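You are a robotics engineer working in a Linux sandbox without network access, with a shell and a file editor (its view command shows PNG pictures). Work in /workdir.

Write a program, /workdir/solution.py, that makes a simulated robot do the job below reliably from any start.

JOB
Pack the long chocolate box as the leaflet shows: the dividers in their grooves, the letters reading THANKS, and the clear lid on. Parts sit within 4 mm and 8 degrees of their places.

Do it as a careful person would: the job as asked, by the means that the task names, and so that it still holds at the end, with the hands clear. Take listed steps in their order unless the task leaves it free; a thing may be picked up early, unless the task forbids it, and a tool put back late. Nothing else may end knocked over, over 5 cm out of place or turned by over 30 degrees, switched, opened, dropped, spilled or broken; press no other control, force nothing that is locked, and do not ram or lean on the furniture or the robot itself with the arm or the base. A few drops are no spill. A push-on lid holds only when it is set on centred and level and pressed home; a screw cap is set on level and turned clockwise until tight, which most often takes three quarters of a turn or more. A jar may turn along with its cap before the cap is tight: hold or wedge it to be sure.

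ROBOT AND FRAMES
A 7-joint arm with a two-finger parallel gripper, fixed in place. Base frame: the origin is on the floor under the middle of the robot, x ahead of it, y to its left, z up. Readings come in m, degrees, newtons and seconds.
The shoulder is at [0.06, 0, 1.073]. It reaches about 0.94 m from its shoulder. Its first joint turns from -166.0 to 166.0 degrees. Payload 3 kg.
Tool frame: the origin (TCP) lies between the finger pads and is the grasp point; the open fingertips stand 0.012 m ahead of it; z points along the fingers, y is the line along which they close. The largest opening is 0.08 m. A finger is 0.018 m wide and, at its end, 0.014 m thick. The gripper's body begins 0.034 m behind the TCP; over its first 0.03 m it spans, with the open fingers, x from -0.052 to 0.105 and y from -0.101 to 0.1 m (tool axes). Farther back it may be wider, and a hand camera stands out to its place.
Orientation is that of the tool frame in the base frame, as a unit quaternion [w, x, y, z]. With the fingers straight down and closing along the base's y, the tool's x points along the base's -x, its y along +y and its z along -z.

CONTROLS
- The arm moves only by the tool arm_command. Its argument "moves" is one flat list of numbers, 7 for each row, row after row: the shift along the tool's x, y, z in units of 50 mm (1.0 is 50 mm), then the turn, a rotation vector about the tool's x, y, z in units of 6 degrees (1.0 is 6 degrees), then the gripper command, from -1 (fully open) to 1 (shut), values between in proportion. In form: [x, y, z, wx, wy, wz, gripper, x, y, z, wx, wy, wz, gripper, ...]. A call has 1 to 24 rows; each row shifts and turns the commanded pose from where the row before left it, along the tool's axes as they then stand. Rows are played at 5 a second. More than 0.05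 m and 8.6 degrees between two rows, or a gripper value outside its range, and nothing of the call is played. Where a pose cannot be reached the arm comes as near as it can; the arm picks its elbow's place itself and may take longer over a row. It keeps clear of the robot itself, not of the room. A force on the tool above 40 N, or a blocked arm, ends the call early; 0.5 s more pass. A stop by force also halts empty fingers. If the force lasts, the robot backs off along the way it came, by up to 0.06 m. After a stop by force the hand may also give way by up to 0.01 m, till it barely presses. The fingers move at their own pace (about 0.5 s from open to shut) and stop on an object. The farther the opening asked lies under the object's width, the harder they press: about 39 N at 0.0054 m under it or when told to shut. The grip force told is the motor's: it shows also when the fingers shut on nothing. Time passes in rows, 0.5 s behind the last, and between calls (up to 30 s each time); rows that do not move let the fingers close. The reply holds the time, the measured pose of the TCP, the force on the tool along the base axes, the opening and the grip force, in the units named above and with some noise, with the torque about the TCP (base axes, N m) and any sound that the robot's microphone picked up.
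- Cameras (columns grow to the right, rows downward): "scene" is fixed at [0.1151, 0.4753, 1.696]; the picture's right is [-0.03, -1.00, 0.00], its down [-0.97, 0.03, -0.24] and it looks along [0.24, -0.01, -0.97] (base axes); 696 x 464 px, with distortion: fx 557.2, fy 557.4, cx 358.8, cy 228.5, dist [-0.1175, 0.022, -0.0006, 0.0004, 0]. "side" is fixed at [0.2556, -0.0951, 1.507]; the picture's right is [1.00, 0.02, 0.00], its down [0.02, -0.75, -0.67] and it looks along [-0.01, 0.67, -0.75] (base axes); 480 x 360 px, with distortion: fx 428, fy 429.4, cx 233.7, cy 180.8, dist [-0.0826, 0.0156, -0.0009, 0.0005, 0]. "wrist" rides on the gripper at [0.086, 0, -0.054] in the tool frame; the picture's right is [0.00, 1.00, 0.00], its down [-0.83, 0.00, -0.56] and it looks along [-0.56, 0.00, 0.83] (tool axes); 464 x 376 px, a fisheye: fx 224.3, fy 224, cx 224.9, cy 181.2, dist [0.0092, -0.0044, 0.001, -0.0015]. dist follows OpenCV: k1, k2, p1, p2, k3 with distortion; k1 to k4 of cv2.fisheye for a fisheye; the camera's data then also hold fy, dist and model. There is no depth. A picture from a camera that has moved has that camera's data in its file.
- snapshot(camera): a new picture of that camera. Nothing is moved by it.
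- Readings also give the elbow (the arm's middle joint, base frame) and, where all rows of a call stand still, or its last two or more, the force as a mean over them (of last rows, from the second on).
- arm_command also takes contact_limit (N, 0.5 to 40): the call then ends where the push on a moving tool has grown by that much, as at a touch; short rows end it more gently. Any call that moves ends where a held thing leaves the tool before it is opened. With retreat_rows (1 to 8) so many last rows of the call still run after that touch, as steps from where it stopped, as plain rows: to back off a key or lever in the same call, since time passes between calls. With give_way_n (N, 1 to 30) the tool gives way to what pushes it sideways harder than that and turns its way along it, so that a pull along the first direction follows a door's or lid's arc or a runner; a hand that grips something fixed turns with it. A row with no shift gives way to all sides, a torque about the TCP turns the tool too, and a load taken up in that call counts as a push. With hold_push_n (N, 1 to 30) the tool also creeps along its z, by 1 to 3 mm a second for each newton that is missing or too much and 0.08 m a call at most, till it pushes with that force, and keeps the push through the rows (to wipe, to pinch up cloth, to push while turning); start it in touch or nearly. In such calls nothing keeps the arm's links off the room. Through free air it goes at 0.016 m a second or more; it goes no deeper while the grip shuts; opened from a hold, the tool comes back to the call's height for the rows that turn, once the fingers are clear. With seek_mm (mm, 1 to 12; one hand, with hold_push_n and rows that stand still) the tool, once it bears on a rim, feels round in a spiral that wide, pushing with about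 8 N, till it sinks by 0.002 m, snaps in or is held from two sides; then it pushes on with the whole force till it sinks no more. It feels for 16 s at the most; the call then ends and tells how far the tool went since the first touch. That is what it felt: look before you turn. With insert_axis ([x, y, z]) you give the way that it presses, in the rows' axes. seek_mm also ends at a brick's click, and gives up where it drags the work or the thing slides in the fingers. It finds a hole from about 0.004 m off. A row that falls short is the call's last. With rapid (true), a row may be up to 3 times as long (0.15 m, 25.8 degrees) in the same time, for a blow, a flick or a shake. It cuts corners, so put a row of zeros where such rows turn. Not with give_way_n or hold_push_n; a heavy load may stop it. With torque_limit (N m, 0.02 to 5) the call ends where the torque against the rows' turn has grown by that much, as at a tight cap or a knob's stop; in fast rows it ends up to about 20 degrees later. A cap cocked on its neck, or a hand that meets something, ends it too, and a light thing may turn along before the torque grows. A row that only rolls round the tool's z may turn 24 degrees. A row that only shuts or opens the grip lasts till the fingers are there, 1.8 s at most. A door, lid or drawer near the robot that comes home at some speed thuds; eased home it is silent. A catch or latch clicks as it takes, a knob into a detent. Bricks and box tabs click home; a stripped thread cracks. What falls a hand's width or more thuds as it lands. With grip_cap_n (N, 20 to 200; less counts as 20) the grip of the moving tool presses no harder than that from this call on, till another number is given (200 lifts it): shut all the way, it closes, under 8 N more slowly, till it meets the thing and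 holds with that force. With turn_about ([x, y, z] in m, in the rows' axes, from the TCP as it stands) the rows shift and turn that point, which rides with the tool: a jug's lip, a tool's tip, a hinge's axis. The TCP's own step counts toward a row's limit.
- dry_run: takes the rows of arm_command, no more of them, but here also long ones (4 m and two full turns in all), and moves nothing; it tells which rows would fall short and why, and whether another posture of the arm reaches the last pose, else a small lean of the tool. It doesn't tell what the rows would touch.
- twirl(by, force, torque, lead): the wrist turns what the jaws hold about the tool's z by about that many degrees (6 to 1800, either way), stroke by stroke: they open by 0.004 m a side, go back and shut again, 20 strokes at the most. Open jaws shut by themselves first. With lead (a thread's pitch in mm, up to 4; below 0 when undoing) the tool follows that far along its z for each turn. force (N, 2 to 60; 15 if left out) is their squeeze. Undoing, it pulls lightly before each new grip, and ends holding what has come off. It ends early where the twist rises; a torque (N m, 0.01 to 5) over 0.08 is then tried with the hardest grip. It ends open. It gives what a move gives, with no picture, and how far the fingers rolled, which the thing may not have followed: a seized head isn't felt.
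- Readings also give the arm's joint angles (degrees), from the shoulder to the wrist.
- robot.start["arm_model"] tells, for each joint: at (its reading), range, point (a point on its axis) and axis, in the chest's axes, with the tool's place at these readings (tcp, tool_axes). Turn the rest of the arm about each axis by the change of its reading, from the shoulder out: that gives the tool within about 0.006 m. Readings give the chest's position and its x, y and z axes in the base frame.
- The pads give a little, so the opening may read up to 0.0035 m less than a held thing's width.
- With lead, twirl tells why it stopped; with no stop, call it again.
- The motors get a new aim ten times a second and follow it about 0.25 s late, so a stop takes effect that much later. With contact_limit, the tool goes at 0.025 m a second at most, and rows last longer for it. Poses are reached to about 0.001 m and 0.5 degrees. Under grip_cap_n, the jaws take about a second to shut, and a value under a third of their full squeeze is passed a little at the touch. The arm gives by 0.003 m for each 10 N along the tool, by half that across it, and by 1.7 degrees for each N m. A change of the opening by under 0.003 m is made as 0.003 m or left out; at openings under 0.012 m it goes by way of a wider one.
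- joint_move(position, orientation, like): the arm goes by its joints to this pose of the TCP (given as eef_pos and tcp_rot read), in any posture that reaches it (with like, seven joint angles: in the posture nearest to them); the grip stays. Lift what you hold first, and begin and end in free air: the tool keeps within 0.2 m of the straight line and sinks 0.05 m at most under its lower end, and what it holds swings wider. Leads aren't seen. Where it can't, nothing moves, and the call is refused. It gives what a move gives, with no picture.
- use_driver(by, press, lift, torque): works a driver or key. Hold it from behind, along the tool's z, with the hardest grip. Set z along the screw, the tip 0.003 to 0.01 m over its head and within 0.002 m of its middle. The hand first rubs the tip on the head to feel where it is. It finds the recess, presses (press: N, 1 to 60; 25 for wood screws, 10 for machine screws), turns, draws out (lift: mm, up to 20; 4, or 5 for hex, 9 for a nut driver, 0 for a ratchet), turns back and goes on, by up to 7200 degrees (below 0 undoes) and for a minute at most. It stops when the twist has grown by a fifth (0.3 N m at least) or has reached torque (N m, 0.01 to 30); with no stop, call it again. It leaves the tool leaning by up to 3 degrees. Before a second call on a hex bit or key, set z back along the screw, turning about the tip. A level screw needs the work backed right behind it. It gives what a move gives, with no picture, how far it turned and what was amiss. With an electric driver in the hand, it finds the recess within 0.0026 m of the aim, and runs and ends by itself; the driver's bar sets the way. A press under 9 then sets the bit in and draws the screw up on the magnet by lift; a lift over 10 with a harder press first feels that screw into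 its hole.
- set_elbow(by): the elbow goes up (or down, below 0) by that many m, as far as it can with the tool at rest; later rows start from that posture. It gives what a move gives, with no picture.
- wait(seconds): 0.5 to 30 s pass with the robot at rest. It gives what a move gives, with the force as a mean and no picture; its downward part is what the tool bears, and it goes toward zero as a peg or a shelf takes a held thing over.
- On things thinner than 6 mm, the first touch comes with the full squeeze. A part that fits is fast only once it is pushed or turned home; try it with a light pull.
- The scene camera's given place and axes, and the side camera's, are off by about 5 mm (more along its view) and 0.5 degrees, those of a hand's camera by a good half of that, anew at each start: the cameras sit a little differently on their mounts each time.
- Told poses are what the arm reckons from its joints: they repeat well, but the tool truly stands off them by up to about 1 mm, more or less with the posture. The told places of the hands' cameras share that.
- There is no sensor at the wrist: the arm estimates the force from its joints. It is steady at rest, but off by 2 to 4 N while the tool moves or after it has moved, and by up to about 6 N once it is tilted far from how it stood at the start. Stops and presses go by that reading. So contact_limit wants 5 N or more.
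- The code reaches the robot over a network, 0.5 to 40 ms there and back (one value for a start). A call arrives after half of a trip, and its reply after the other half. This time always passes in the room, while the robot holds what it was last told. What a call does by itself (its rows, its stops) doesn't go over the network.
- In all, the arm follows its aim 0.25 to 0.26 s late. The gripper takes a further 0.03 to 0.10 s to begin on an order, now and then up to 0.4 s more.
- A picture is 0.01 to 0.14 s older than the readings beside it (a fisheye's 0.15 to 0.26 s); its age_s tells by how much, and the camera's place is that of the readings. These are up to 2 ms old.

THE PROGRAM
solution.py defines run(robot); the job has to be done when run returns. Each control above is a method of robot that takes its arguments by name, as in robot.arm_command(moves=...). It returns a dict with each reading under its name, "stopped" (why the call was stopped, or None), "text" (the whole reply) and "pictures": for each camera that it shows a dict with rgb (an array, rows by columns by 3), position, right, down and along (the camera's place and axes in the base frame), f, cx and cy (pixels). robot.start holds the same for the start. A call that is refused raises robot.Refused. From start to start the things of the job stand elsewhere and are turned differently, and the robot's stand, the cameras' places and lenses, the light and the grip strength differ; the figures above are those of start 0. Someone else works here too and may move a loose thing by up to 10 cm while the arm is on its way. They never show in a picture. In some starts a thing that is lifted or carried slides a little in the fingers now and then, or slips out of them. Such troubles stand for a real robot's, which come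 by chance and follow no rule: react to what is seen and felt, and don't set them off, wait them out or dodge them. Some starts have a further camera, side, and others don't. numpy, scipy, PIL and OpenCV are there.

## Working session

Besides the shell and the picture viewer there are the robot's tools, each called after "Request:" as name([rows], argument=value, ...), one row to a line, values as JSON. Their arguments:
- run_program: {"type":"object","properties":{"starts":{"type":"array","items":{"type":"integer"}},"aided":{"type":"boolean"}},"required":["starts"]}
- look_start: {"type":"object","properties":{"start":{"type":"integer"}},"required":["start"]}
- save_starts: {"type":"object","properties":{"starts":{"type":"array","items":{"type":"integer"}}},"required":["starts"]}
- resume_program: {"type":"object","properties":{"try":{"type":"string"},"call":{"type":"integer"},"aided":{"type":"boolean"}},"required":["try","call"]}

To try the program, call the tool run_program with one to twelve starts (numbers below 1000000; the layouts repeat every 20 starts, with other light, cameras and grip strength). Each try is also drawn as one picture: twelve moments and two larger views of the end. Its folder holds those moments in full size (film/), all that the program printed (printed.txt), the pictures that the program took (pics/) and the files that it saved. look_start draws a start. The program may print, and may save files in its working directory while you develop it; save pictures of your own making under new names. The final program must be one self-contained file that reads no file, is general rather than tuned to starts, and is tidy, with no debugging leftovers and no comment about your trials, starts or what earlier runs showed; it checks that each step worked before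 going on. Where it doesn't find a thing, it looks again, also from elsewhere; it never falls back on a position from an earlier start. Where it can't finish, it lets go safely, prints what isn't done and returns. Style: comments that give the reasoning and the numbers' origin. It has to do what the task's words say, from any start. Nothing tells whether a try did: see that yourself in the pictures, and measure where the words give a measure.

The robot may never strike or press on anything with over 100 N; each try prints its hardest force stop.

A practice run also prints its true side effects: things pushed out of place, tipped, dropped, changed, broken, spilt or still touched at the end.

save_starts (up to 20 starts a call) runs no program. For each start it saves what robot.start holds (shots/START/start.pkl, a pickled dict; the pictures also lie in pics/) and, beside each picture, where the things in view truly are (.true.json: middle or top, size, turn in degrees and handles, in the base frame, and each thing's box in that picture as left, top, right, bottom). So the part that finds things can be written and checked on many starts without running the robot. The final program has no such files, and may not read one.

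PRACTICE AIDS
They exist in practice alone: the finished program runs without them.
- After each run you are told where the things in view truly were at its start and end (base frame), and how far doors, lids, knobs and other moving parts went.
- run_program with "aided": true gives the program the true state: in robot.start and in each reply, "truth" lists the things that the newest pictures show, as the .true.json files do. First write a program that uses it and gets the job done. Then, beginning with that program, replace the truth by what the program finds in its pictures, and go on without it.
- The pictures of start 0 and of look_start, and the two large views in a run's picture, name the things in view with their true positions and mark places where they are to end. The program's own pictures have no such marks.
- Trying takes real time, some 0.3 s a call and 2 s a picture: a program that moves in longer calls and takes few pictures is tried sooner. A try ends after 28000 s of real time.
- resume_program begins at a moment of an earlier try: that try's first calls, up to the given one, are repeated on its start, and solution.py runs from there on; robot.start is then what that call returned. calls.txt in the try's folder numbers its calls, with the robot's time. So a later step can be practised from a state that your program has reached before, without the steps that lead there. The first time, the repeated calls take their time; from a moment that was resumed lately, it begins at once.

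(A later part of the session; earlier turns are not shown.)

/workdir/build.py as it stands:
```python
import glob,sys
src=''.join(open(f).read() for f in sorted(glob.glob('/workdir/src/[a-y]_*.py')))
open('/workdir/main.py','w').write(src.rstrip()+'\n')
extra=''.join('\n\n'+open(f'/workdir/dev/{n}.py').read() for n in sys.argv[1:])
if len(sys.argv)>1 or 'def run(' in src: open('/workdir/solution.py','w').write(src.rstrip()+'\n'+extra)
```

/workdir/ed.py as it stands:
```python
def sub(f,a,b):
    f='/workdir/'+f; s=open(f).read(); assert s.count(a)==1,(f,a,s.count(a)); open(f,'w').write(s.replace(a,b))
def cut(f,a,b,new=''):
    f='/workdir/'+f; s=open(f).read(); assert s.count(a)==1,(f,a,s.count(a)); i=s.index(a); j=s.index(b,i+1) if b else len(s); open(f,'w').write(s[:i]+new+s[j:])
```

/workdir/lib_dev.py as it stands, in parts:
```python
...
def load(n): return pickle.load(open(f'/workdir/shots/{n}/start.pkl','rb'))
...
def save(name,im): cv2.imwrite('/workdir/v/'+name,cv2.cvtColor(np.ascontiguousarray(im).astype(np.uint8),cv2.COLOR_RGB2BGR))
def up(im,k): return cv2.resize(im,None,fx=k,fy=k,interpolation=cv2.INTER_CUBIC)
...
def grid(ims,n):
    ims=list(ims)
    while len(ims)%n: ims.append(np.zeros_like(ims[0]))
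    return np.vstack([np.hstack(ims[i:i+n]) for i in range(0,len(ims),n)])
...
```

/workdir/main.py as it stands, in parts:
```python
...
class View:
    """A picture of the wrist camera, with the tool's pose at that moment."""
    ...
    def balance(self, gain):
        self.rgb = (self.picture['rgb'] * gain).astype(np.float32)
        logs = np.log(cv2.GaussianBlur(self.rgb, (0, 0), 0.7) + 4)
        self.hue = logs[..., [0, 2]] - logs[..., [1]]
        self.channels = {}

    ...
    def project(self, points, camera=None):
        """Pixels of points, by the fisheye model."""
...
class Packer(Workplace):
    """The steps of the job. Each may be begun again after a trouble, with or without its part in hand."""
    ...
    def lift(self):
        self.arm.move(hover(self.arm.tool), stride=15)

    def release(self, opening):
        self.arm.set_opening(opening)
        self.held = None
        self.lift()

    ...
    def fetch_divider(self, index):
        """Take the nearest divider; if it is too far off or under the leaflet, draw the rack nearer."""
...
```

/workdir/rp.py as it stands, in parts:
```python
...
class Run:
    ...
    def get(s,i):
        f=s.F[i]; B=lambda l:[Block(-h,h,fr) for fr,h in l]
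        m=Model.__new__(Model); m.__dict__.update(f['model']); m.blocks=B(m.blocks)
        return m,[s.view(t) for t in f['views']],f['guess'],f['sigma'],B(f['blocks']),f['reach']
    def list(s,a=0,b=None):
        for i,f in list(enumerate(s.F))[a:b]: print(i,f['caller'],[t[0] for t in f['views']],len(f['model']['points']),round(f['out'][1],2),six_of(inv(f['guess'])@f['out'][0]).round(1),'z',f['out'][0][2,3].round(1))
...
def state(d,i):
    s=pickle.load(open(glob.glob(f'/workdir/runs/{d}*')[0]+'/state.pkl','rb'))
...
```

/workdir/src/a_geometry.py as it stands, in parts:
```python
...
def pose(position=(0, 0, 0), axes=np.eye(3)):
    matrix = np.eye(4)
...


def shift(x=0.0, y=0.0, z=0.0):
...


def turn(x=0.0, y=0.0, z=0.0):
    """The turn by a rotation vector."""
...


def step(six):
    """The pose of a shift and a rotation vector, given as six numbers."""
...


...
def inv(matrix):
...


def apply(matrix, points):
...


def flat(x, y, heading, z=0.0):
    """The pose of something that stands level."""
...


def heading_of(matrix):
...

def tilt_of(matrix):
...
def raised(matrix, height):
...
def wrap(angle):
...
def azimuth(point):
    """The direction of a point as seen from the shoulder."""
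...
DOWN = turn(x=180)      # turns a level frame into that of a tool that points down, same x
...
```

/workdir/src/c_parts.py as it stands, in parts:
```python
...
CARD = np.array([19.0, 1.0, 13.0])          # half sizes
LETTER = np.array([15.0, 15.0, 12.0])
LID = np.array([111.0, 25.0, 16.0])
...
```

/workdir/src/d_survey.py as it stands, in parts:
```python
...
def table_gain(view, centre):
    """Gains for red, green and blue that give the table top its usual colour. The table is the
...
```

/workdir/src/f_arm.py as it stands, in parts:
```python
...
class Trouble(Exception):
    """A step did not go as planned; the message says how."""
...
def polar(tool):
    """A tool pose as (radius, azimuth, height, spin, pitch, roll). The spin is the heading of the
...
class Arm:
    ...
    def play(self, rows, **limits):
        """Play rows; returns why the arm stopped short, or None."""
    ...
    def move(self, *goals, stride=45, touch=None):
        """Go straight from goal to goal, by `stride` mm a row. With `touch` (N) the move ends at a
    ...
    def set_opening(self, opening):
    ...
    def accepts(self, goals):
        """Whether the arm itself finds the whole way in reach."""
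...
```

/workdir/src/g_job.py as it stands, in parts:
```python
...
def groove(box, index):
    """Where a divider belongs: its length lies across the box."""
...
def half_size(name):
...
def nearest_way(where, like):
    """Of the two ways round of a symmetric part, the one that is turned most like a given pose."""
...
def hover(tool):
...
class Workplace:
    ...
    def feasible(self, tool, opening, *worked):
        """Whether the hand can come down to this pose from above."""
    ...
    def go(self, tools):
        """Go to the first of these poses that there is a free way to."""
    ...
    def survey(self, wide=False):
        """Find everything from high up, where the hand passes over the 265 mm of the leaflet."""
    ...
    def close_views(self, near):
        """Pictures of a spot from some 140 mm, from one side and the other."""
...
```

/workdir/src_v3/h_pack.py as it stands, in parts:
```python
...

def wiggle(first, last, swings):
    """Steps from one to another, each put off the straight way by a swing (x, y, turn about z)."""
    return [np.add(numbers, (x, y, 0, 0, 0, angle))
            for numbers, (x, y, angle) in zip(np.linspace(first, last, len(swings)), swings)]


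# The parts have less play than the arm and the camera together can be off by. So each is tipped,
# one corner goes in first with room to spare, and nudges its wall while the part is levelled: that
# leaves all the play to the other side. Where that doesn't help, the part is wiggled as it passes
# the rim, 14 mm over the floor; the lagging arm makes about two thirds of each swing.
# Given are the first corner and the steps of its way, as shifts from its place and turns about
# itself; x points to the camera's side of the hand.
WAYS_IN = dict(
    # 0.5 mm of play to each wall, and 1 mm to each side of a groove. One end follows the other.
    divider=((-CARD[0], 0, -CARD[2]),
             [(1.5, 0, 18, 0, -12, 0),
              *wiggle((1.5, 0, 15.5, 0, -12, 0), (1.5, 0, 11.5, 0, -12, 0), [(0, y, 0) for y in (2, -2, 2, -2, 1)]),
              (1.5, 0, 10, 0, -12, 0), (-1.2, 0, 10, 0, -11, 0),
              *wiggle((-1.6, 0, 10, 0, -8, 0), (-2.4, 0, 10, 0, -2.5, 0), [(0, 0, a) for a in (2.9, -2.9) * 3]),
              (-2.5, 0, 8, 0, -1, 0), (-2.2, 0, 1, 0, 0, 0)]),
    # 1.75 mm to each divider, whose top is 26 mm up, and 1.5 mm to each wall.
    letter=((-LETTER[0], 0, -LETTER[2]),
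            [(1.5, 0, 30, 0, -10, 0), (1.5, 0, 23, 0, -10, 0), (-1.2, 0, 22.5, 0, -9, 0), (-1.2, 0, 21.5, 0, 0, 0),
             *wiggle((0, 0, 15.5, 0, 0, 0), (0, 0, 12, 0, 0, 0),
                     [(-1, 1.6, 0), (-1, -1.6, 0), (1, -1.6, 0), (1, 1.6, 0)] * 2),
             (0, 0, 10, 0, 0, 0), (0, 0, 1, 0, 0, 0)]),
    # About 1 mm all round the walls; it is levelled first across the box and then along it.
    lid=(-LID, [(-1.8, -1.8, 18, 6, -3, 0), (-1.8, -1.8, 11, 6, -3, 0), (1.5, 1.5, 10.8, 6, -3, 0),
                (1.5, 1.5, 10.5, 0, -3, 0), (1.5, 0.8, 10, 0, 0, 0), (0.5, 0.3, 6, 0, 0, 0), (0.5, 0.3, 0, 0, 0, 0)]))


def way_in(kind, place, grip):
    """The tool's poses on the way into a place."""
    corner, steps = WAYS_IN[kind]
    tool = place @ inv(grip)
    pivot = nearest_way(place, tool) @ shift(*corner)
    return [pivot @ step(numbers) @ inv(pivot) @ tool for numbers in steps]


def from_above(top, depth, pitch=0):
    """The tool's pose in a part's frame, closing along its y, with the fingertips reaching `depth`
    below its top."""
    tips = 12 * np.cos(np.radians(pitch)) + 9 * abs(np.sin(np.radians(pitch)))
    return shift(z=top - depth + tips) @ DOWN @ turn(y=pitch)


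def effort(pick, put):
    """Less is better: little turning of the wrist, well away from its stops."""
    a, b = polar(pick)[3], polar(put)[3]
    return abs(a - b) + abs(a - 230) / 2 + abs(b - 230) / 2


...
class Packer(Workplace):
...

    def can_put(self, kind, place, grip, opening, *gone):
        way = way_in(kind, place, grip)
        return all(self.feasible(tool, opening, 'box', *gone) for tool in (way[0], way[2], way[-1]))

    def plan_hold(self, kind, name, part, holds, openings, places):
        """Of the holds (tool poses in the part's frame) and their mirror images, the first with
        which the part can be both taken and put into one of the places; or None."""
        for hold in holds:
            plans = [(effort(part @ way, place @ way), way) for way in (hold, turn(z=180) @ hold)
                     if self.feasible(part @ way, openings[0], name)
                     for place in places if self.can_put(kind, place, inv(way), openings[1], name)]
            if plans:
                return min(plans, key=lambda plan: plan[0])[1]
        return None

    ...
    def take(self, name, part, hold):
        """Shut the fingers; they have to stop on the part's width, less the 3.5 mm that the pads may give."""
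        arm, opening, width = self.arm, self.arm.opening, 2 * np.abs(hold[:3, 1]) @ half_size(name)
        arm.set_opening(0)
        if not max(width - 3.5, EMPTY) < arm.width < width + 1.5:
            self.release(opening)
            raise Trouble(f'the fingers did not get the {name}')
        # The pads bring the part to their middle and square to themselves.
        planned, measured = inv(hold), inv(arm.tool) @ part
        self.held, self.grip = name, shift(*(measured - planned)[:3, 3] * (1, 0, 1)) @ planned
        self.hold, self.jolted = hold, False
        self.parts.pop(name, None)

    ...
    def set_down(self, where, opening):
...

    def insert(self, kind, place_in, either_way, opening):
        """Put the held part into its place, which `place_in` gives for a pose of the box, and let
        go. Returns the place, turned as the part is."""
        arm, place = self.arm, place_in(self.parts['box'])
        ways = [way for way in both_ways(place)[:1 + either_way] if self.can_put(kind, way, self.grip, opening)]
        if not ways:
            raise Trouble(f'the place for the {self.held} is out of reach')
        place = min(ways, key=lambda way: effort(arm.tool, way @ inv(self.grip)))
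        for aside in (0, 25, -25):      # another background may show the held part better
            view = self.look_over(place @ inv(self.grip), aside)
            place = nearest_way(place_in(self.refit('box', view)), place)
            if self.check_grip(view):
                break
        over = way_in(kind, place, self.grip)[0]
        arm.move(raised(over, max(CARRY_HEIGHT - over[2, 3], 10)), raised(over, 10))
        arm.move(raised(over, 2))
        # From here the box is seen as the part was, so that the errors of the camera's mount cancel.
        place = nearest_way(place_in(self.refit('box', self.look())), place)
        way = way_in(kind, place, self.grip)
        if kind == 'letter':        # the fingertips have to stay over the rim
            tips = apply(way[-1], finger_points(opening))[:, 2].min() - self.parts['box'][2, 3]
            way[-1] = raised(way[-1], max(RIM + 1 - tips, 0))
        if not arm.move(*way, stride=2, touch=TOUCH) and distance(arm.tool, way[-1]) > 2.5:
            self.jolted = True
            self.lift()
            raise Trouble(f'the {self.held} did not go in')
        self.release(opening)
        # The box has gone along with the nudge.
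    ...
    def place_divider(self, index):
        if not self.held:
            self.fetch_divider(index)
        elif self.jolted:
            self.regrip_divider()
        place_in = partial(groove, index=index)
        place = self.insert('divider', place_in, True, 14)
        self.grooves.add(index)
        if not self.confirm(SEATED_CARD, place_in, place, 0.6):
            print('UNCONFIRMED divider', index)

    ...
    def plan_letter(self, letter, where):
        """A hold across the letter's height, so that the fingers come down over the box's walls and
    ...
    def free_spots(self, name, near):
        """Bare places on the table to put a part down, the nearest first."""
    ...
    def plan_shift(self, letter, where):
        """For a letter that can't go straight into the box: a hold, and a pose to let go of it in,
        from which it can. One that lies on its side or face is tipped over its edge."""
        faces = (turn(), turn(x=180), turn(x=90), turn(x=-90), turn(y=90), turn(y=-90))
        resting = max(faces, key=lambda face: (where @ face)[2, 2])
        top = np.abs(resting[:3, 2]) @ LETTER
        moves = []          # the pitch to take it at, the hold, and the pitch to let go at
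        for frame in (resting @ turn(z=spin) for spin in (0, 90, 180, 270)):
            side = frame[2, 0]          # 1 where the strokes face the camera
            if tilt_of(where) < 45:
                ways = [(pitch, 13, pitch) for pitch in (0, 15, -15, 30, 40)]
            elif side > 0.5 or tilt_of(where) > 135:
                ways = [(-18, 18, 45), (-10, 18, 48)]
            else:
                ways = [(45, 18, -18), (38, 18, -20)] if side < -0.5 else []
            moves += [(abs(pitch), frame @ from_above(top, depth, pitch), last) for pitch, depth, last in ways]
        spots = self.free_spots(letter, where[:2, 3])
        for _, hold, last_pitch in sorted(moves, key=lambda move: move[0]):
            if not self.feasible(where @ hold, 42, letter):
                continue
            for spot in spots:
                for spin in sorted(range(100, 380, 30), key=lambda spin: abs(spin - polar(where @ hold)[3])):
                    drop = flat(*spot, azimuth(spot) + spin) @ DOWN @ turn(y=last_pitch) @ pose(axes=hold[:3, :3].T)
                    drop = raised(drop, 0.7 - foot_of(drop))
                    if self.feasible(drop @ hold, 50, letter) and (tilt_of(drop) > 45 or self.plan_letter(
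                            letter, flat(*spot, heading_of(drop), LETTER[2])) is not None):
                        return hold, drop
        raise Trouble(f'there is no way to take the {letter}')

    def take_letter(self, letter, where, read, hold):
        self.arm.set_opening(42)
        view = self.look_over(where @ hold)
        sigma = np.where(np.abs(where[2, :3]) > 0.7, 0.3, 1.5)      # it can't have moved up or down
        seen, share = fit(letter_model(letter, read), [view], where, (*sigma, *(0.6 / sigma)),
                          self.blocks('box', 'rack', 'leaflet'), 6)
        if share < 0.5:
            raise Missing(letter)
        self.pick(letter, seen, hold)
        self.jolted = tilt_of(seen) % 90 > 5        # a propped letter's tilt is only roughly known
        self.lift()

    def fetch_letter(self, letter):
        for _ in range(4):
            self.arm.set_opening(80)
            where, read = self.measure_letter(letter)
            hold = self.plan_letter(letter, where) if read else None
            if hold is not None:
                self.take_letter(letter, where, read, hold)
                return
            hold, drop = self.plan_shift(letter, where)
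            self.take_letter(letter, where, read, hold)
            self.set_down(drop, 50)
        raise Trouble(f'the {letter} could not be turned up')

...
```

```bash
cd /workdir && python - <<'E'
from ed import *
f='src/h_pack.py'
cut(f,'def wiggle(','def from_above','''def wiggle(first, last, swings):
    """Steps from one to another, each put off the straight way by a swing (x, y)."""
    return np.linspace(first, last, len(swings)) + np.pad(swings, ((0, 0), (0, 4)))


# The parts have less play than the arm and the camera together can be off by. So each is tipped,
# one corner goes in first with room to spare, and nudges its wall while the part is levelled: that
# leaves all the play to the other side. Where that doesn't help, the part is wiggled as it passes
# the rim, 14 mm over the floor; the lagging arm makes about two thirds of each swing.
# Given are the first corner and the steps of its way, as shifts from its place and turns about itself.
WAYS_IN = dict(
    # 0.5 mm of play to each wall, and 1 mm to each side of a groove. The nudge goes on while the
    # second end passes the rim, faster than the arm's jitter, so that the touch is never lost.
    divider=((-CARD[0], 0, -CARD[2]),
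             [(1.5, 0, 18, 0, -12, 0),
              *wiggle((1.5, 0, 15.5, 0, -12, 0), (1.5, 0, 11.5, 0, -12, 0), [(0, y) for y in (2, -2, 2, -2, 1)]),
              (1.5, 0, 10, 0, -12, 0), (-0.8, 0, 10, 0, -10, 0), (-4.3, 0, 10, 0, -2.5, 0), (-4.3, 0, 8, 0, -1, 0),
              (-4, 0, 1, 0, 0, 0)]),
    # 1.75 mm to each divider, whose top is 26 mm up, and 1.5 mm to each wall.
    letter=((-LETTER[0], 0, -LETTER[2]),
            [(1.5, 0, 30, 0, -10, 0), (1.5, 0, 23, 0, -10, 0), (-1.2, 0, 22.5, 0, -9, 0), (-1.2, 0, 21.5, 0, 0, 0),
             *wiggle((0, 0, 15.5, 0, 0, 0), (0, 0, 12, 0, 0, 0), [(-1, 1.6), (-1, -1.6), (1, -1.6), (1, 1.6)] * 2),
             (0, 0, 10, 0, 0, 0), (0, 0, 1, 0, 0, 0)]),
    # About 1 mm all round the walls; it is levelled first across the box and then along it.
    lid=(-LID, [(-1.8, -1.8, 18, 6, -3, 0), (-1.8, -1.8, 11, 6, -3, 0), (1.5, 1.5, 10.8, 6, -3, 0),
                (1.5, 1.5, 10.5, 0, -3, 0), (1.5, 0.8, 10, 0, 0, 0), (0.5, 0.3, 6, 0, 0, 0), (0.5, 0.3, 0, 0, 0, 0)]))
ENDS = (0, 180)         # which end goes in first: that away from the camera, or that towards it


def way_in(kind, place, grip, end):
    """The tool's poses on the way into a place."""
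    corner, steps = WAYS_IN[kind]
    tool = place @ inv(grip)
    pivot = nearest_way(place, tool) @ turn(z=end) @ shift(*corner)
    return [pivot @ step(numbers) @ inv(pivot) @ tool for numbers in steps]


''')
cut(f,'    def can_put(','    def plan_hold','''    def can_put(self, kind, place, grip, opening, *gone, ends=ENDS):
        ways = (way_in(kind, place, grip, end) for end in ends)
        return any(all(self.feasible(way[i], opening, 'box', *gone) for i in (0, 2, -1)) for way in ways)

''')
sub(f,"def insert(self, kind, place_in, either_way, opening):","def insert(self, kind, place_in, either_way, opening, ends=ENDS):")
sub(f,'''        over = way_in(kind, place, self.grip)[0]
''','''        end = next((end for end in ends if self.can_put(kind, place, self.grip, opening, ends=[end])
                    and arm.accepts(way_in(kind, place, self.grip, end))), None)
        if end is None:
            raise Trouble(f'the arm cannot tip the {self.held} into its place')
        over = way_in(kind, place, self.grip, end)[0]
''')
sub(f,"        way = way_in(kind, place, self.grip)\n        if kind == 'letter'","        way = way_in(kind, place, self.grip, end)\n        if kind == 'letter'")
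sub(f,"place = self.insert('divider', place_in, True, 14)","""# With the ends taking turns, one nudge makes up for the other.
        place = self.insert('divider', place_in, True, 14, ENDS[::-1] if index % 2 else ENDS)""")
# diagonal holds and plain moves
cut(f,"        moves = []          # the pitch","        spots = self.free_spots(letter",'''        moves = []          # how unwelcome it is, the hold, and the pitch to let go at
        for spin in range(0, 360, 45):
            frame = resting @ turn(z=spin)
            side = frame[2, 0]          # 1 where the strokes face the camera
            if side > 0.9 or tilt_of(where) > 135 and spin % 90 == 0:
                moves += [(0, frame @ from_above(top, 18, pitch), last) for pitch, last in ((-18, 45), (-10, 48))]
            elif side < -0.9:
                moves += [(1, frame @ from_above(top, 18, pitch), last) for pitch, last in ((45, -18), (38, -20))]
            # Else it is only carried off; in a tight spot by its corners, or by its very top.
            moves += [(2 + abs(pitch) + spin % 90 + 20 * (13 - depth), frame @ from_above(top, depth, pitch), pitch)
                      for pitch in (0, 15, -15, 30, 40) for depth in (13, 7)]
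''')
sub(f,"            if not self.feasible(where @ hold, 42, letter):","            if not self.feasible(where @ hold, span(letter, hold) + 12, letter):")
sub(f,"if self.feasible(drop @ hold, 50, letter) and","if self.feasible(drop @ hold, 54, letter) and")
sub(f,"self.set_down(drop, 50)","self.set_down(drop, 54)")
sub(f,"        self.arm.set_opening(42)\n","        self.arm.set_opening(span(letter, hold) + 12)\n")
sub(f,"self.arm, self.arm.opening, 2 * np.abs(hold[:3, 1]) @ half_size(name)","self.arm, self.arm.opening, span(name, hold)")
sub(f,"def effort(pick, put):",'''def span(name, hold):
    """A part's width between the pads."""
    return 2 * np.abs(hold[:3, 1]) @ half_size(name)


def effort(pick, put):''')
E
python build.py log; cat > t.py <<'E'
from rp import *
import time
p=state('017_start113',-1)
w=flat(627,436,97,12); p.parts['N']=w
t=time.time(); print(p.plan_letter('N',w)); h,d=p.plan_shift('N',w); print(polar(w@h).round(),span('N',h),polar(d@h).round(),time.time()-t)
# map of takeable letters around the leaflet's end and foot
L=p.parts['leaflet']; del p.parts['lid']
rng=np.random.default_rng(0)
for y in (100,60,20,-20,-40,-60):
    row=''
    for x in (0,100,200,235,250,265,280,300):
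        ok=0
        for a in (0,20,45,70):
            w=L@flat(x,y,a,12); p.parts['N']=w
            if y>-15 and x<230: continue
            try: p.plan_letter('N',w) is not None or p.plan_shift('N',w); ok+=1
            except Trouble: pass
        row+=f' {ok}'
    print(y,row)
E
python t.py
```

```text
None
[715.  38.  25. 284. -15.  -0.] 42.42640687119285 [643.  36.  26. 280. -15.  -0.] 0.19325041770935059
100  0 0 0 0 0 0 3 2
60  0 0 0 0 0 2 4 4
20  0 0 0 0 0 4 4 4
-20  4 3 4 4 4 4 4 4
-40  4 4 4 4 4 4 4 4
-60  4 4 4 4 4 4 4 4
```

```bash
cd /workdir && cat > dev/pinch.py <<'E'
def run(robot):
    np.set_printoptions(suppress=True,linewidth=200)
    p=Packer(robot); arm=p.arm; p.survey(); p.fetch_divider(2)
    spot=p.free_spots('divider',p.parts['box'][:2,3])[0]
    tool=flat(*spot,azimuth(spot)+250,45)@DOWN@turn(x=10)
    p.go([hover(tool)]); arm.move(tool); p.release(60)
    def card():
        T=robot.snapshot(camera='wrist')['truth']
        c=min((t for t in T if 'divider' in t['name'] and 'rack' not in t['name']),key=lambda t:np.hypot(*(np.array(t['centre'][:2])*1e3-arm.tool[:2,3])))
        print({k:v for k,v in c.items() if k not in('box',)}); return c
    for v in islice(p.close_views(np.r_[spot,1]),3): c=card()
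    at=np.array(c['centre'][:2])*1e3
    frame=nearest_way(flat(*at,c['yaw']+90),flat(0,0,azimuth(at)+230))
    tool=frame@shift(x=-8)@from_above(0,0.3,32)@shift(0)
    tool=shift(*(frame@shift(x=-8))[:2,3]-apply(tool,(-9,0,12))[:2])@tool
    arm.set_opening(50); p.go([hover(tool)]); arm.move(raised(tool,10)); arm.move(tool,stride=3,touch=9); print(arm.force,arm.tool[:3,3])
    arm.set_opening(0); print('width',arm.width); card()
    p.lift(); card(); print(arm.width)
    arm.move(pose(arm.tool[:3,3],(frame@DOWN@turn(y=-20))[:3,:3])); card(); print(arm.width)
    robot.wait(seconds=3)
E
python build.py pinch
```

```text
(no output)
```

Request:
run_program(starts=[117], aided=true)

```text
start 117: the program ran to its end; ended at 70 s after 60 calls; force stops 0; side effects: ch divider1 is still touched; picture: runs/023_start117/film.png
truly, at the start (base frame, m): long chocolate box middle [0.375, 0.427, 0.729], turned 52.0 degrees; card divider middle [0.158, 0.615, 0.743], turned -77.0 degrees; card divider middle [0.193, 0.624, 0.743], turned -77.0 degrees; card divider middle [0.228, 0.632, 0.743], turned -77.0 degrees; card divider middle [0.263, 0.64, 0.743], turned -77.0 degrees; card divider middle [0.298, 0.649, 0.743], turned -77.0 degrees; pink letter chocolate middle [0.472, 0.329, 0.74], turned 0.0 degrees; yellow letter chocolate middle [0.435, 0.232, 0.732], turned 124.0 degrees; green letter chocolate middle [0.36, 0.539, 0.732], turned 117.0 degrees; blue letter chocolate middle [0.664, 0.439, 0.732], turned -121.0 degrees; orange letter chocolate middle [0.611, 0.47, 0.732], turned -17.0 degrees; purple letter chocolate middle [0.267, 0.489, 0.732], turned -144.0 degrees; clear chocolate box lid middle [0.442, 0.612, 0.736], turned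 -45.0 degrees
truly, at the end (base frame, m): long chocolate box middle [0.375, 0.427, 0.729], turned 52.0 degrees; card divider middle [0.25, 0.421, 0.78], turned -48.0 degrees; card divider middle [0.193, 0.624, 0.743], turned -77.0 degrees; card divider middle [0.228, 0.632, 0.743], turned -77.0 degrees; card divider middle [0.263, 0.64, 0.743], turned -77.0 degrees; card divider middle [0.298, 0.649, 0.743], turned -77.0 degrees; pink letter chocolate middle [0.472, 0.329, 0.74], turned 0.0 degrees; yellow letter chocolate middle [0.435, 0.232, 0.732], turned 124.0 degrees; green letter chocolate middle [0.36, 0.539, 0.732], turned 117.0 degrees; blue letter chocolate middle [0.664, 0.439, 0.732], turned -121.0 degrees; orange letter chocolate middle [0.611, 0.47, 0.732], turned -17.0 degrees; purple letter chocolate middle [0.267, 0.489, 0.732], turned -144.0 degrees; clear chocolate box lid middle [0.442, 0.612, 0.736], turned -45.0 degrees; divider rack middle [0.228, 0.632, 0.729], turned -77.0 degrees; setting board middle [0.502, 0.368, 0.724], turned -45.0 degrees; chocolate leaflet middle [0.565, 0.707, 0.853], turned -45.0 degrees
{'name': 'card divider', 'centre': [0.24, 0.412, 0.721], 'size': [0.038, 0.002, 0.026], 'yaw': -48.0, 'tilt': 90, 'foot_top_z': [0.72, 0.722]}
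{'name': 'card divider', 'centre': [0.24, 0.412, 0.721], 'size': [0.038, 0.002, 0.026], 'yaw': -48.0, 'tilt': 90, 'foot_top_z': [0.72, 0.722]}
{'name': 'card divider', 'centre': [0.24, 0.412, 0.721], 'size': [0.038, 0.002, 0.026], 'yaw': -48.0, 'tilt': 90, 'foot_top_z': [0.72, 0.722]}
[ 0.7 -1.1  2.5] [245.6 416.7  15.3]
width 37.0
{'name': 'card divider', 'centre': [0.24, 0.412, 0.721], 'size': [0.038, 0.002, 0.026], 'yaw': -48.0, 'tilt': 90, 'foot_top_z': [0.72, 0.722]}
{'name': 'card divider', 'centre': [0.239, 0.412, 0.781], 'size': [0.038, 0.002, 0.026], 'yaw': -48.0, 'tilt': 90, 'foot_top_z': [0.78, 0.782]}
37.0
{'name': 'card divider', 'centre': [0.25, 0.421, 0.78], 'size': [0.038, 0.002, 0.026], 'yaw': -48.0, 'tilt': 142, 'foot_top_z': [0.769, 0.791]}
37.0
```

```bash
cd /workdir && grep -H "LOST\|slipped" runs/*/printed.txt | cut -c1-120; for r in 017_start102 017_start109; do grep -B4 "left the tool" runs/$r/trace.txt | grep -v "miss\|dry" | cut -c1-170; done
```

```text
runs/016_start101/printed.txt:LOST N [324. 502.  63.]
runs/017_start102/printed.txt:place_letter N : the part slipped out of the fingers
runs/017_start102/printed.txt:LOST N [124. 683.  63.]
runs/017_start102/printed.txt:place_letter N : the part slipped out of the fingers
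runs/017_start102/printed.txt:LOST N [166. 656.  62.]
runs/017_start109/printed.txt:place_divider 4 : the part slipped out of the fingers
runs/017_start109/printed.txt:LOST divider [145. 689.  64.]
runs/017_start109/printed.txt:FAILED the part slipped out of the fingers
227 pic48 arm_command place_letter/fetch_letter/take_letter/pick/take/set_opening rows=2 t=305.9 p=[0.2668, 0.378, 0.7445] f=[-0.3, 0.0, 0.8] w=0.029   
228 pic48 arm_command place_letter/fetch_letter/take_letter/lift/move rows=5 t=307.4 p=[0.267, 0.3781, 0.795] f=[-0.7, -1.1, -1.4] w=0.029   
230 pic48 arm_command place_letter/insert/look_over/look_from/go/move rows=17 t=310.9 p=[0.1237, 0.6831, 0.7954] f=[0.0, -0.5, -0.3] w=0.0 stopped in row 14: the held thi
--
323 pic76 arm_command place_letter/fetch_letter/take_letter/pick/move rows=6 t=395.2 p=[0.1672, 0.6593, 0.7566] f=[-0.4, -1.3, 0.4] w=0.0418   
324 pic76 arm_command place_letter/fetch_letter/take_letter/pick/take/set_opening rows=2 t=396.8 p=[0.1673, 0.6593, 0.7567] f=[-0.4, -1.1, 0.3] w=0.0293   
325 pic76 arm_command place_letter/fetch_letter/take_letter/lift/move rows=4 t=397.9 p=[0.1677, 0.6592, 0.7949] f=[-1.3, -1.4, -2.0] w=0.0165 stopped in row 4: the held t
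131 pic27 arm_command place_divider/fetch_divider/pick/move rows=6 t=188.6 p=[0.1438, 0.6892, 0.753] f=[0.8, 1.0, 0.5] w=0.0135   
132 pic27 arm_command place_divider/fetch_divider/pick/take/set_opening rows=2 t=190.3 p=[0.1437, 0.6892, 0.753] f=[0.8, 1.1, 0.4] w=0.0015   
133 pic27 arm_command place_divider/fetch_divider/lift/move rows=4 t=191.4 p=[0.1447, 0.6887, 0.7944] f=[-0.2, 0.4, -1.4] w=0.0 stopped in row 4: the held thing left the 
```

```bash
cd /workdir && cat > dev/drops.py <<'E'
import pickle
def run(robot):
    np.set_printoptions(suppress=True,linewidth=200)
    p=Packer(robot); arm=p.arm; p.survey(); out=[]
    rng=np.random.default_rng(int(abs(p.parts['box'][0,3])*10))
    for k,what in enumerate(['rack','box','table','rack','box']):
        try:
            p.fetch_divider(2)
            at={'table':lambda:flat(*p.free_spots('divider',p.parts['rack'][:2,3])[0],0),'rack':lambda:p.parts['rack']@shift(rng.uniform(-30,30),rng.uniform(-70,70)),'box':lambda:p.parts['box']@shift(50*(1 if k==1 else -1)+rng.uniform(-20,20),rng.uniform(-25,25))}[what]()[:2,3]
            p.go(flat(*at,azimuth(at)+s,75)@DOWN for s in rng.uniform(120,330,8))
            d=rng.normal(size=2)*8; arm.opening=12
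            arm.play([arm.row(shift(*d))]*2+[arm.row(np.eye(4))]*2); arm.origin=arm.tool; p.held=None; arm.set_opening(80)
            views=list(islice(p.close_views(np.r_[at,10]),4))
            T=robot.snapshot(camera='wrist')['truth']
            out.append(dict(what=what,at=at,views=[(v.picture,v.mount) for v in views],truth=[t for t in T if t['name']=='card divider'],parts=dict(p.parts),slots=set(p.slots)))
        except Trouble as t:
            print(k,t); p.release(80)
    pickle.dump(out,open('drops.pkl','wb'))
E
python build.py drops
```

```text
(no output)
```

Request:
run_program(starts=[116,119,104,106], aided=true)

```text
start 116: the program ran to its end; ended at 152 s after 148 calls; force stops 0; side effects: none; picture: runs/024_start116/film.png
truly, at the start (base frame, m): long chocolate box middle [0.401, -0.257, 0.729], turned -136.0 degrees; card divider middle [0.458, 0.023, 0.743], turned -144.0 degrees; card divider middle [0.479, -0.006, 0.743], turned -144.0 degrees; card divider middle [0.5, -0.035, 0.743], turned -144.0 degrees; card divider middle [0.521, -0.064, 0.743], turned -144.0 degrees; card divider middle [0.542, -0.094, 0.743], turned -144.0 degrees; pink letter chocolate middle [0.176, -0.271, 0.732], turned -7.0 degrees; yellow letter chocolate middle [0.321, -0.239, 0.732], turned -98.0 degrees; green letter chocolate middle [0.226, -0.228, 0.732], turned -35.0 degrees; blue letter chocolate middle [0.347, -0.518, 0.732], turned 13.0 degrees; orange letter chocolate middle [0.403, -0.352, 0.732], turned 140.0 degrees; purple letter chocolate middle [0.334, -0.125, 0.732], turned -16.0 degrees; clear chocolate box lid middle [0.505, -0.334, 0.736], turned -134.0 degrees; divider rack middle [0.5, -0.035,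 0.729], turned -144.0 degrees; chocolate leaflet middle [0.593, -0.471, 0.853], turned -135.0 degrees
truly, at the end (base frame, m): long chocolate box middle [0.401, -0.257, 0.729], turned -136.0 degrees; card divider middle [0.54, -0.07, 0.731], turned -146.0 degrees; card divider middle [0.365, -0.293, 0.739], turned 83.0 degrees; card divider middle [0.423, -0.065, 0.733], turned -89.0 degrees; card divider middle [0.489, -0.017, 0.739], turned 174.0 degrees; card divider middle [0.412, -0.222, 0.751], turned 117.0 degrees; pink letter chocolate middle [0.176, -0.271, 0.732], turned -7.0 degrees; yellow letter chocolate middle [0.321, -0.239, 0.732], turned -98.0 degrees; green letter chocolate middle [0.226, -0.228, 0.732], turned -35.0 degrees; blue letter chocolate middle [0.347, -0.518, 0.732], turned 13.0 degrees; orange letter chocolate middle [0.403, -0.352, 0.732], turned 140.0 degrees; purple letter chocolate middle [0.334, -0.125, 0.732], turned -16.0 degrees; clear chocolate box lid middle [0.505, -0.334, 0.736], turned -134.0 degrees; divider rack middle [0.499, -0.034, 0.729], turned -146.0 degrees; setting board middle [0.262, -0.396, 0.724], turned -135.0 degrees; chocolate leaflet middle [0.593, -0.471, 0.853], turned -135.0 degrees
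truly, parts that move: top small-parts cabinet drawer slides from 0 (shut) to 315 (open) mm: 0 at the start, 0 to 0 on the way, 0 at the end

start 119: the program ran to its end; ended at 151 s after 148 calls; force stops 0; side effects: none; picture: runs/024_start119/film.png
truly, at the start (base frame, m): long chocolate box middle [0.507, 0.18, 0.729], turned -90.0 degrees; card divider middle [0.494, 0.387, 0.743], turned -96.0 degrees; card divider middle [0.53, 0.383, 0.743], turned -96.0 degrees; card divider middle [0.565, 0.379, 0.743], turned -96.0 degrees; card divider middle [0.601, 0.375, 0.743], turned -96.0 degrees; card divider middle [0.637, 0.371, 0.743], turned -96.0 degrees; pink letter chocolate middle [0.435, 0.057, 0.732], turned 101.0 degrees; yellow letter chocolate middle [0.427, 0.254, 0.732], turned 167.0 degrees; green letter chocolate middle [0.639, -0.129, 0.739], turned -136.0 degrees; blue letter chocolate middle [0.612, 0.27, 0.732], turned 36.0 degrees; orange letter chocolate middle [0.588, 0.128, 0.732], turned -164.0 degrees; purple letter chocolate middle [0.583, 0.061, 0.732], turned -176.0 degrees; clear chocolate box lid middle [0.693, 0.173, 0.736], turned -90.0 degrees; setting board middle [0.55, -0.062, 0.724], turned -87.0 degrees
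truly, at the end (base frame, m): long chocolate box middle [0.507, 0.18, 0.729], turned -90.0 degrees; card divider middle [0.621, 0.401, 0.743], turned -178.0 degrees; card divider middle [0.5, 0.124, 0.737], turned -91.0 degrees; card divider middle [0.423, 0.39, 0.733], turned -148.0 degrees; card divider middle [0.583, 0.353, 0.743], turned -45.0 degrees; card divider middle [0.487, 0.215, 0.751], turned 158.0 degrees; pink letter chocolate middle [0.435, 0.057, 0.732], turned 101.0 degrees; yellow letter chocolate middle [0.427, 0.254, 0.732], turned 167.0 degrees; green letter chocolate middle [0.639, -0.129, 0.739], turned -136.0 degrees; blue letter chocolate middle [0.612, 0.27, 0.732], turned 36.0 degrees; orange letter chocolate middle [0.588, 0.128, 0.732], turned -164.0 degrees; purple letter chocolate middle [0.583, 0.061, 0.732], turned -176.0 degrees; clear chocolate box lid middle [0.693, 0.173, 0.736], turned -90.0 degrees; divider rack middle [0.565, 0.379, 0.729], turned -96.0 degrees; setting board middle [0.55, -0.062, 0.724], turned -87.0 degrees; chocolate leaflet middle [0.843, 0.158, 0.853], turned -91.0 degrees
truly, parts that move: top small-parts cabinet drawer slides from 0 (shut) to 315 (open) mm: 0 at the start, 0 to 0 on the way, 0 at the end

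start 104: the program ran to its end; ended at 144 s after 148 calls; force stops 0; side effects: none; picture: runs/024_start104/film.png
truly, at the start (base frame, m): long chocolate box middle [0.419, 0.15, 0.729], turned -42.0 degrees; card divider middle [0.391, 0.325, 0.743], turned -92.0 degrees; card divider middle [0.427, 0.323, 0.743], turned -92.0 degrees; card divider middle [0.463, 0.322, 0.743], turned -92.0 degrees; card divider middle [0.499, 0.32, 0.743], turned -92.0 degrees; card divider middle [0.535, 0.319, 0.743], turned -92.0 degrees; pink letter chocolate middle [0.522, -0.033, 0.732], turned -86.0 degrees; yellow letter chocolate middle [0.396, -0.226, 0.737], turned 162.0 degrees; green letter chocolate middle [0.33, -0.177, 0.732], turned -90.0 degrees; blue letter chocolate middle [0.595, -0.068, 0.732], turned 64.0 degrees; orange letter chocolate middle [0.409, 0.013, 0.732], turned 148.0 degrees; purple letter chocolate middle [0.446, -0.111, 0.74], turned -152.0 degrees; clear chocolate box lid middle [0.589, 0.09, 0.736], turned -90.0 degrees; setting board middle [0.465, -0.145, 0.724], turned -90.0 degrees; sealed wafer carton middle [0.55, -0.517, 0.791], turned -105.0 degrees
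truly, at the end (base frame, m): long chocolate box middle [0.419, 0.15, 0.729], turned -42.0 degrees; card divider middle [0.532, 0.341, 0.743], turned -1.0 degrees; card divider middle [0.449, 0.13, 0.737], turned -43.0 degrees; card divider middle [0.469, 0.226, 0.733], turned -61.0 degrees; card divider middle [0.399, 0.289, 0.731], turned -130.0 degrees; card divider middle [0.392, 0.173, 0.739], turned -81.0 degrees; pink letter chocolate middle [0.522, -0.033, 0.732], turned -86.0 degrees; yellow letter chocolate middle [0.396, -0.226, 0.737], turned 162.0 degrees; green letter chocolate middle [0.33, -0.177, 0.732], turned -90.0 degrees; blue letter chocolate middle [0.595, -0.068, 0.732], turned 64.0 degrees; orange letter chocolate middle [0.409, 0.013, 0.732], turned 148.0 degrees; purple letter chocolate middle [0.446, -0.111, 0.74], turned -152.0 degrees; clear chocolate box lid middle [0.589, 0.09, 0.736], turned -90.0 degrees; divider rack middle [0.464, 0.321, 0.729], turned -93.0 degrees; setting board middle [0.465, -0.145, 0.724], turned -90.0 degrees; chocolate leaflet middle [0.745, 0.057, 0.853], turned -92.0 degrees
truly, parts that move: top small-parts cabinet drawer slides from 0 (shut) to 315 (open) mm: 0 at the start, 0 to 0 on the way, 0 at the end

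start 106: the program ran to its end; ended at 155 s after 148 calls; force stops 0; side effects: none; picture: runs/024_start106/film.png
truly, at the start (base frame, m): long chocolate box middle [0.535, 0.12, 0.729], turned -90.0 degrees; card divider middle [0.437, 0.369, 0.743], turned -82.0 degrees; card divider middle [0.473, 0.375, 0.743], turned -82.0 degrees; card divider middle [0.509, 0.38, 0.743], turned -82.0 degrees; card divider middle [0.544, 0.385, 0.743], turned -82.0 degrees; card divider middle [0.58, 0.391, 0.743], turned -82.0 degrees; pink letter chocolate middle [0.368, -0.005, 0.732], turned -161.0 degrees; yellow letter chocolate middle [0.4, 0.124, 0.732], turned 81.0 degrees; green letter chocolate middle [0.664, -0.18, 0.736], turned -97.0 degrees; blue letter chocolate middle [0.389, 0.252, 0.732], turned -28.0 degrees; orange letter chocolate middle [0.508, -0.177, 0.735], turned 179.0 degrees; purple letter chocolate middle [0.456, 0.064, 0.732], turned -81.0 degrees; clear chocolate box lid middle [0.633, 0.149, 0.736], turned -76.0 degrees; divider rack middle [0.509, 0.38, 0.729], turned -82.0 degrees
truly, at the end (base frame, m): long chocolate box middle [0.535, 0.12, 0.729], turned -90.0 degrees; card divider middle [0.532, 0.056, 0.745], turned 177.0 degrees; card divider middle [0.517, 0.293, 0.733], turned -121.0 degrees; card divider middle [0.483, 0.377, 0.737], turned -159.0 degrees; card divider middle [0.535, 0.141, 0.725], turned 102.0 degrees; pink letter chocolate middle [0.368, -0.005, 0.732], turned -161.0 degrees; yellow letter chocolate middle [0.4, 0.124, 0.732], turned 81.0 degrees; green letter chocolate middle [0.664, -0.18, 0.736], turned -97.0 degrees; blue letter chocolate middle [0.389, 0.252, 0.732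], turned -28.0 degrees; orange letter chocolate middle [0.508, -0.177, 0.735], turned 179.0 degrees; purple letter chocolate middle [0.456, 0.064, 0.732], turned -81.0 degrees; clear chocolate box lid middle [0.633, 0.149, 0.736], turned -76.0 degrees; divider rack middle [0.508, 0.379, 0.729], turned -81.0 degrees; chocolate leaflet middle [0.799, 0.12, 0.853], turned -90.0 degrees; setting board middle [0.576, -0.088, 0.724], turned -97.0 degrees
truly, parts that move: top small-parts cabinet drawer slides from 0 (shut) to 315 (open) mm: 0 at the start, 0 to 0 on the way, 0 at the end
```

```bash
cd /workdir && cat > drops_lib.py <<'E'
from rp import *
D=[]
for d in sorted(glob.glob('/workdir/runs/024_*')):
    for e in pickle.load(open(d+'/drops.pkl','rb')):
        e['t']=min(e['truth'],key=lambda t:np.hypot(*(np.array(t['centre'][:2])*1e3-e['at']))+(100 if abs(t['centre'][2]-.743)<.0005 and t.get('tilt',0)==0 and abs(wrap(2*(t['yaw']-heading_of(e['parts']['rack']))))<6 else 0))
        e['c']=np.array(e['t']['centre'])*1e3-(0,0,720)
        e['V']=[]
        for pic,m in e['views']:
            v=View(pic,80,m,1); v.balance(table_gain(v,v.tool[:2,3])); e['V'].append(v)
        D.append(e)
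def crop(v,c,im=None,r=50,k=2):
    x,y=v.project(c[None])[0].astype(int); im=v.rgb if im is None else im
    im=cv2.copyMakeBorder(im.clip(0,255).astype(np.uint8),r,r,r,r,0); return up(im[y:y+2*r,x:x+2*r],k)
E
cat > t.py <<'E'
from drops_lib import *
ims=[]
for i,e in enumerate(D):
    print(i,e['what'],e['c'].round(),e['t']['yaw'],e['t'].get('tilt'),e['t'].get('foot_top_z'),end=' | ')
    for v in e['V'][:2]:
        im=crop(v,e['c'],r=48).copy(); cv2.putText(im,str(i),(3,15),0,.5,(255,255,255),1); ims.append(im)
save('a.png',grid(ims,8))
E
python t.py
```

```text
0 rack [522. 342.  23.] -1.0 0 [0.73, 0.756] | 1 box [449. 130.  17.] -43.0 0 [0.724, 0.75] | 2 table [469. 226.  13.] -61.0 0 [0.72, 0.746] | 3 rack [398. 290.  12.] -129.0 68 [0.72, 0.743] | 4 box [392. 173.  19.] -81.0 90 [0.738, 0.74] | 5 rack [458. 412.   6.] -172.0 115 [0.72, 0.733] | 6 box [532.  56.  25.] 177.0 32 [0.724, 0.766] | 7 table [517. 293.  13.] -121.0 0 [0.72, 0.746] | 8 rack [483. 377.  17.] -159.0 93 [0.73, 0.744] | 9 box [535. 141.   5.] 102.0 90 [0.724, 0.726] | 10 rack [544. -72.  11.] -146.0 90 [0.73, 0.732] | 11 box [ 365. -293.   19.] 83.0 90 [0.738, 0.74] | 12 table [423. -65.  13.] -89.0 0 [0.72, 0.746] | 13 rack [489. -17.  19.] 174.0 90 [0.738, 0.74] | 14 box [ 412. -222.   31.] 117.0 0 [0.738, 0.764] | 15 rack [621. 401.  23.] -179.0 0 [0.73, 0.756] | 16 box [500. 124.  17.] -91.0 0 [0.724, 0.75] | 17 table [423. 390.  13.] -148.0 0 [0.72, 0.746] | 18 rack [583. 353.  23.] -45.0 0 [0.73, 0.756] | 19 box [487. 215.  31.] 158.0 0 [0.738, 0.764] | 
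```

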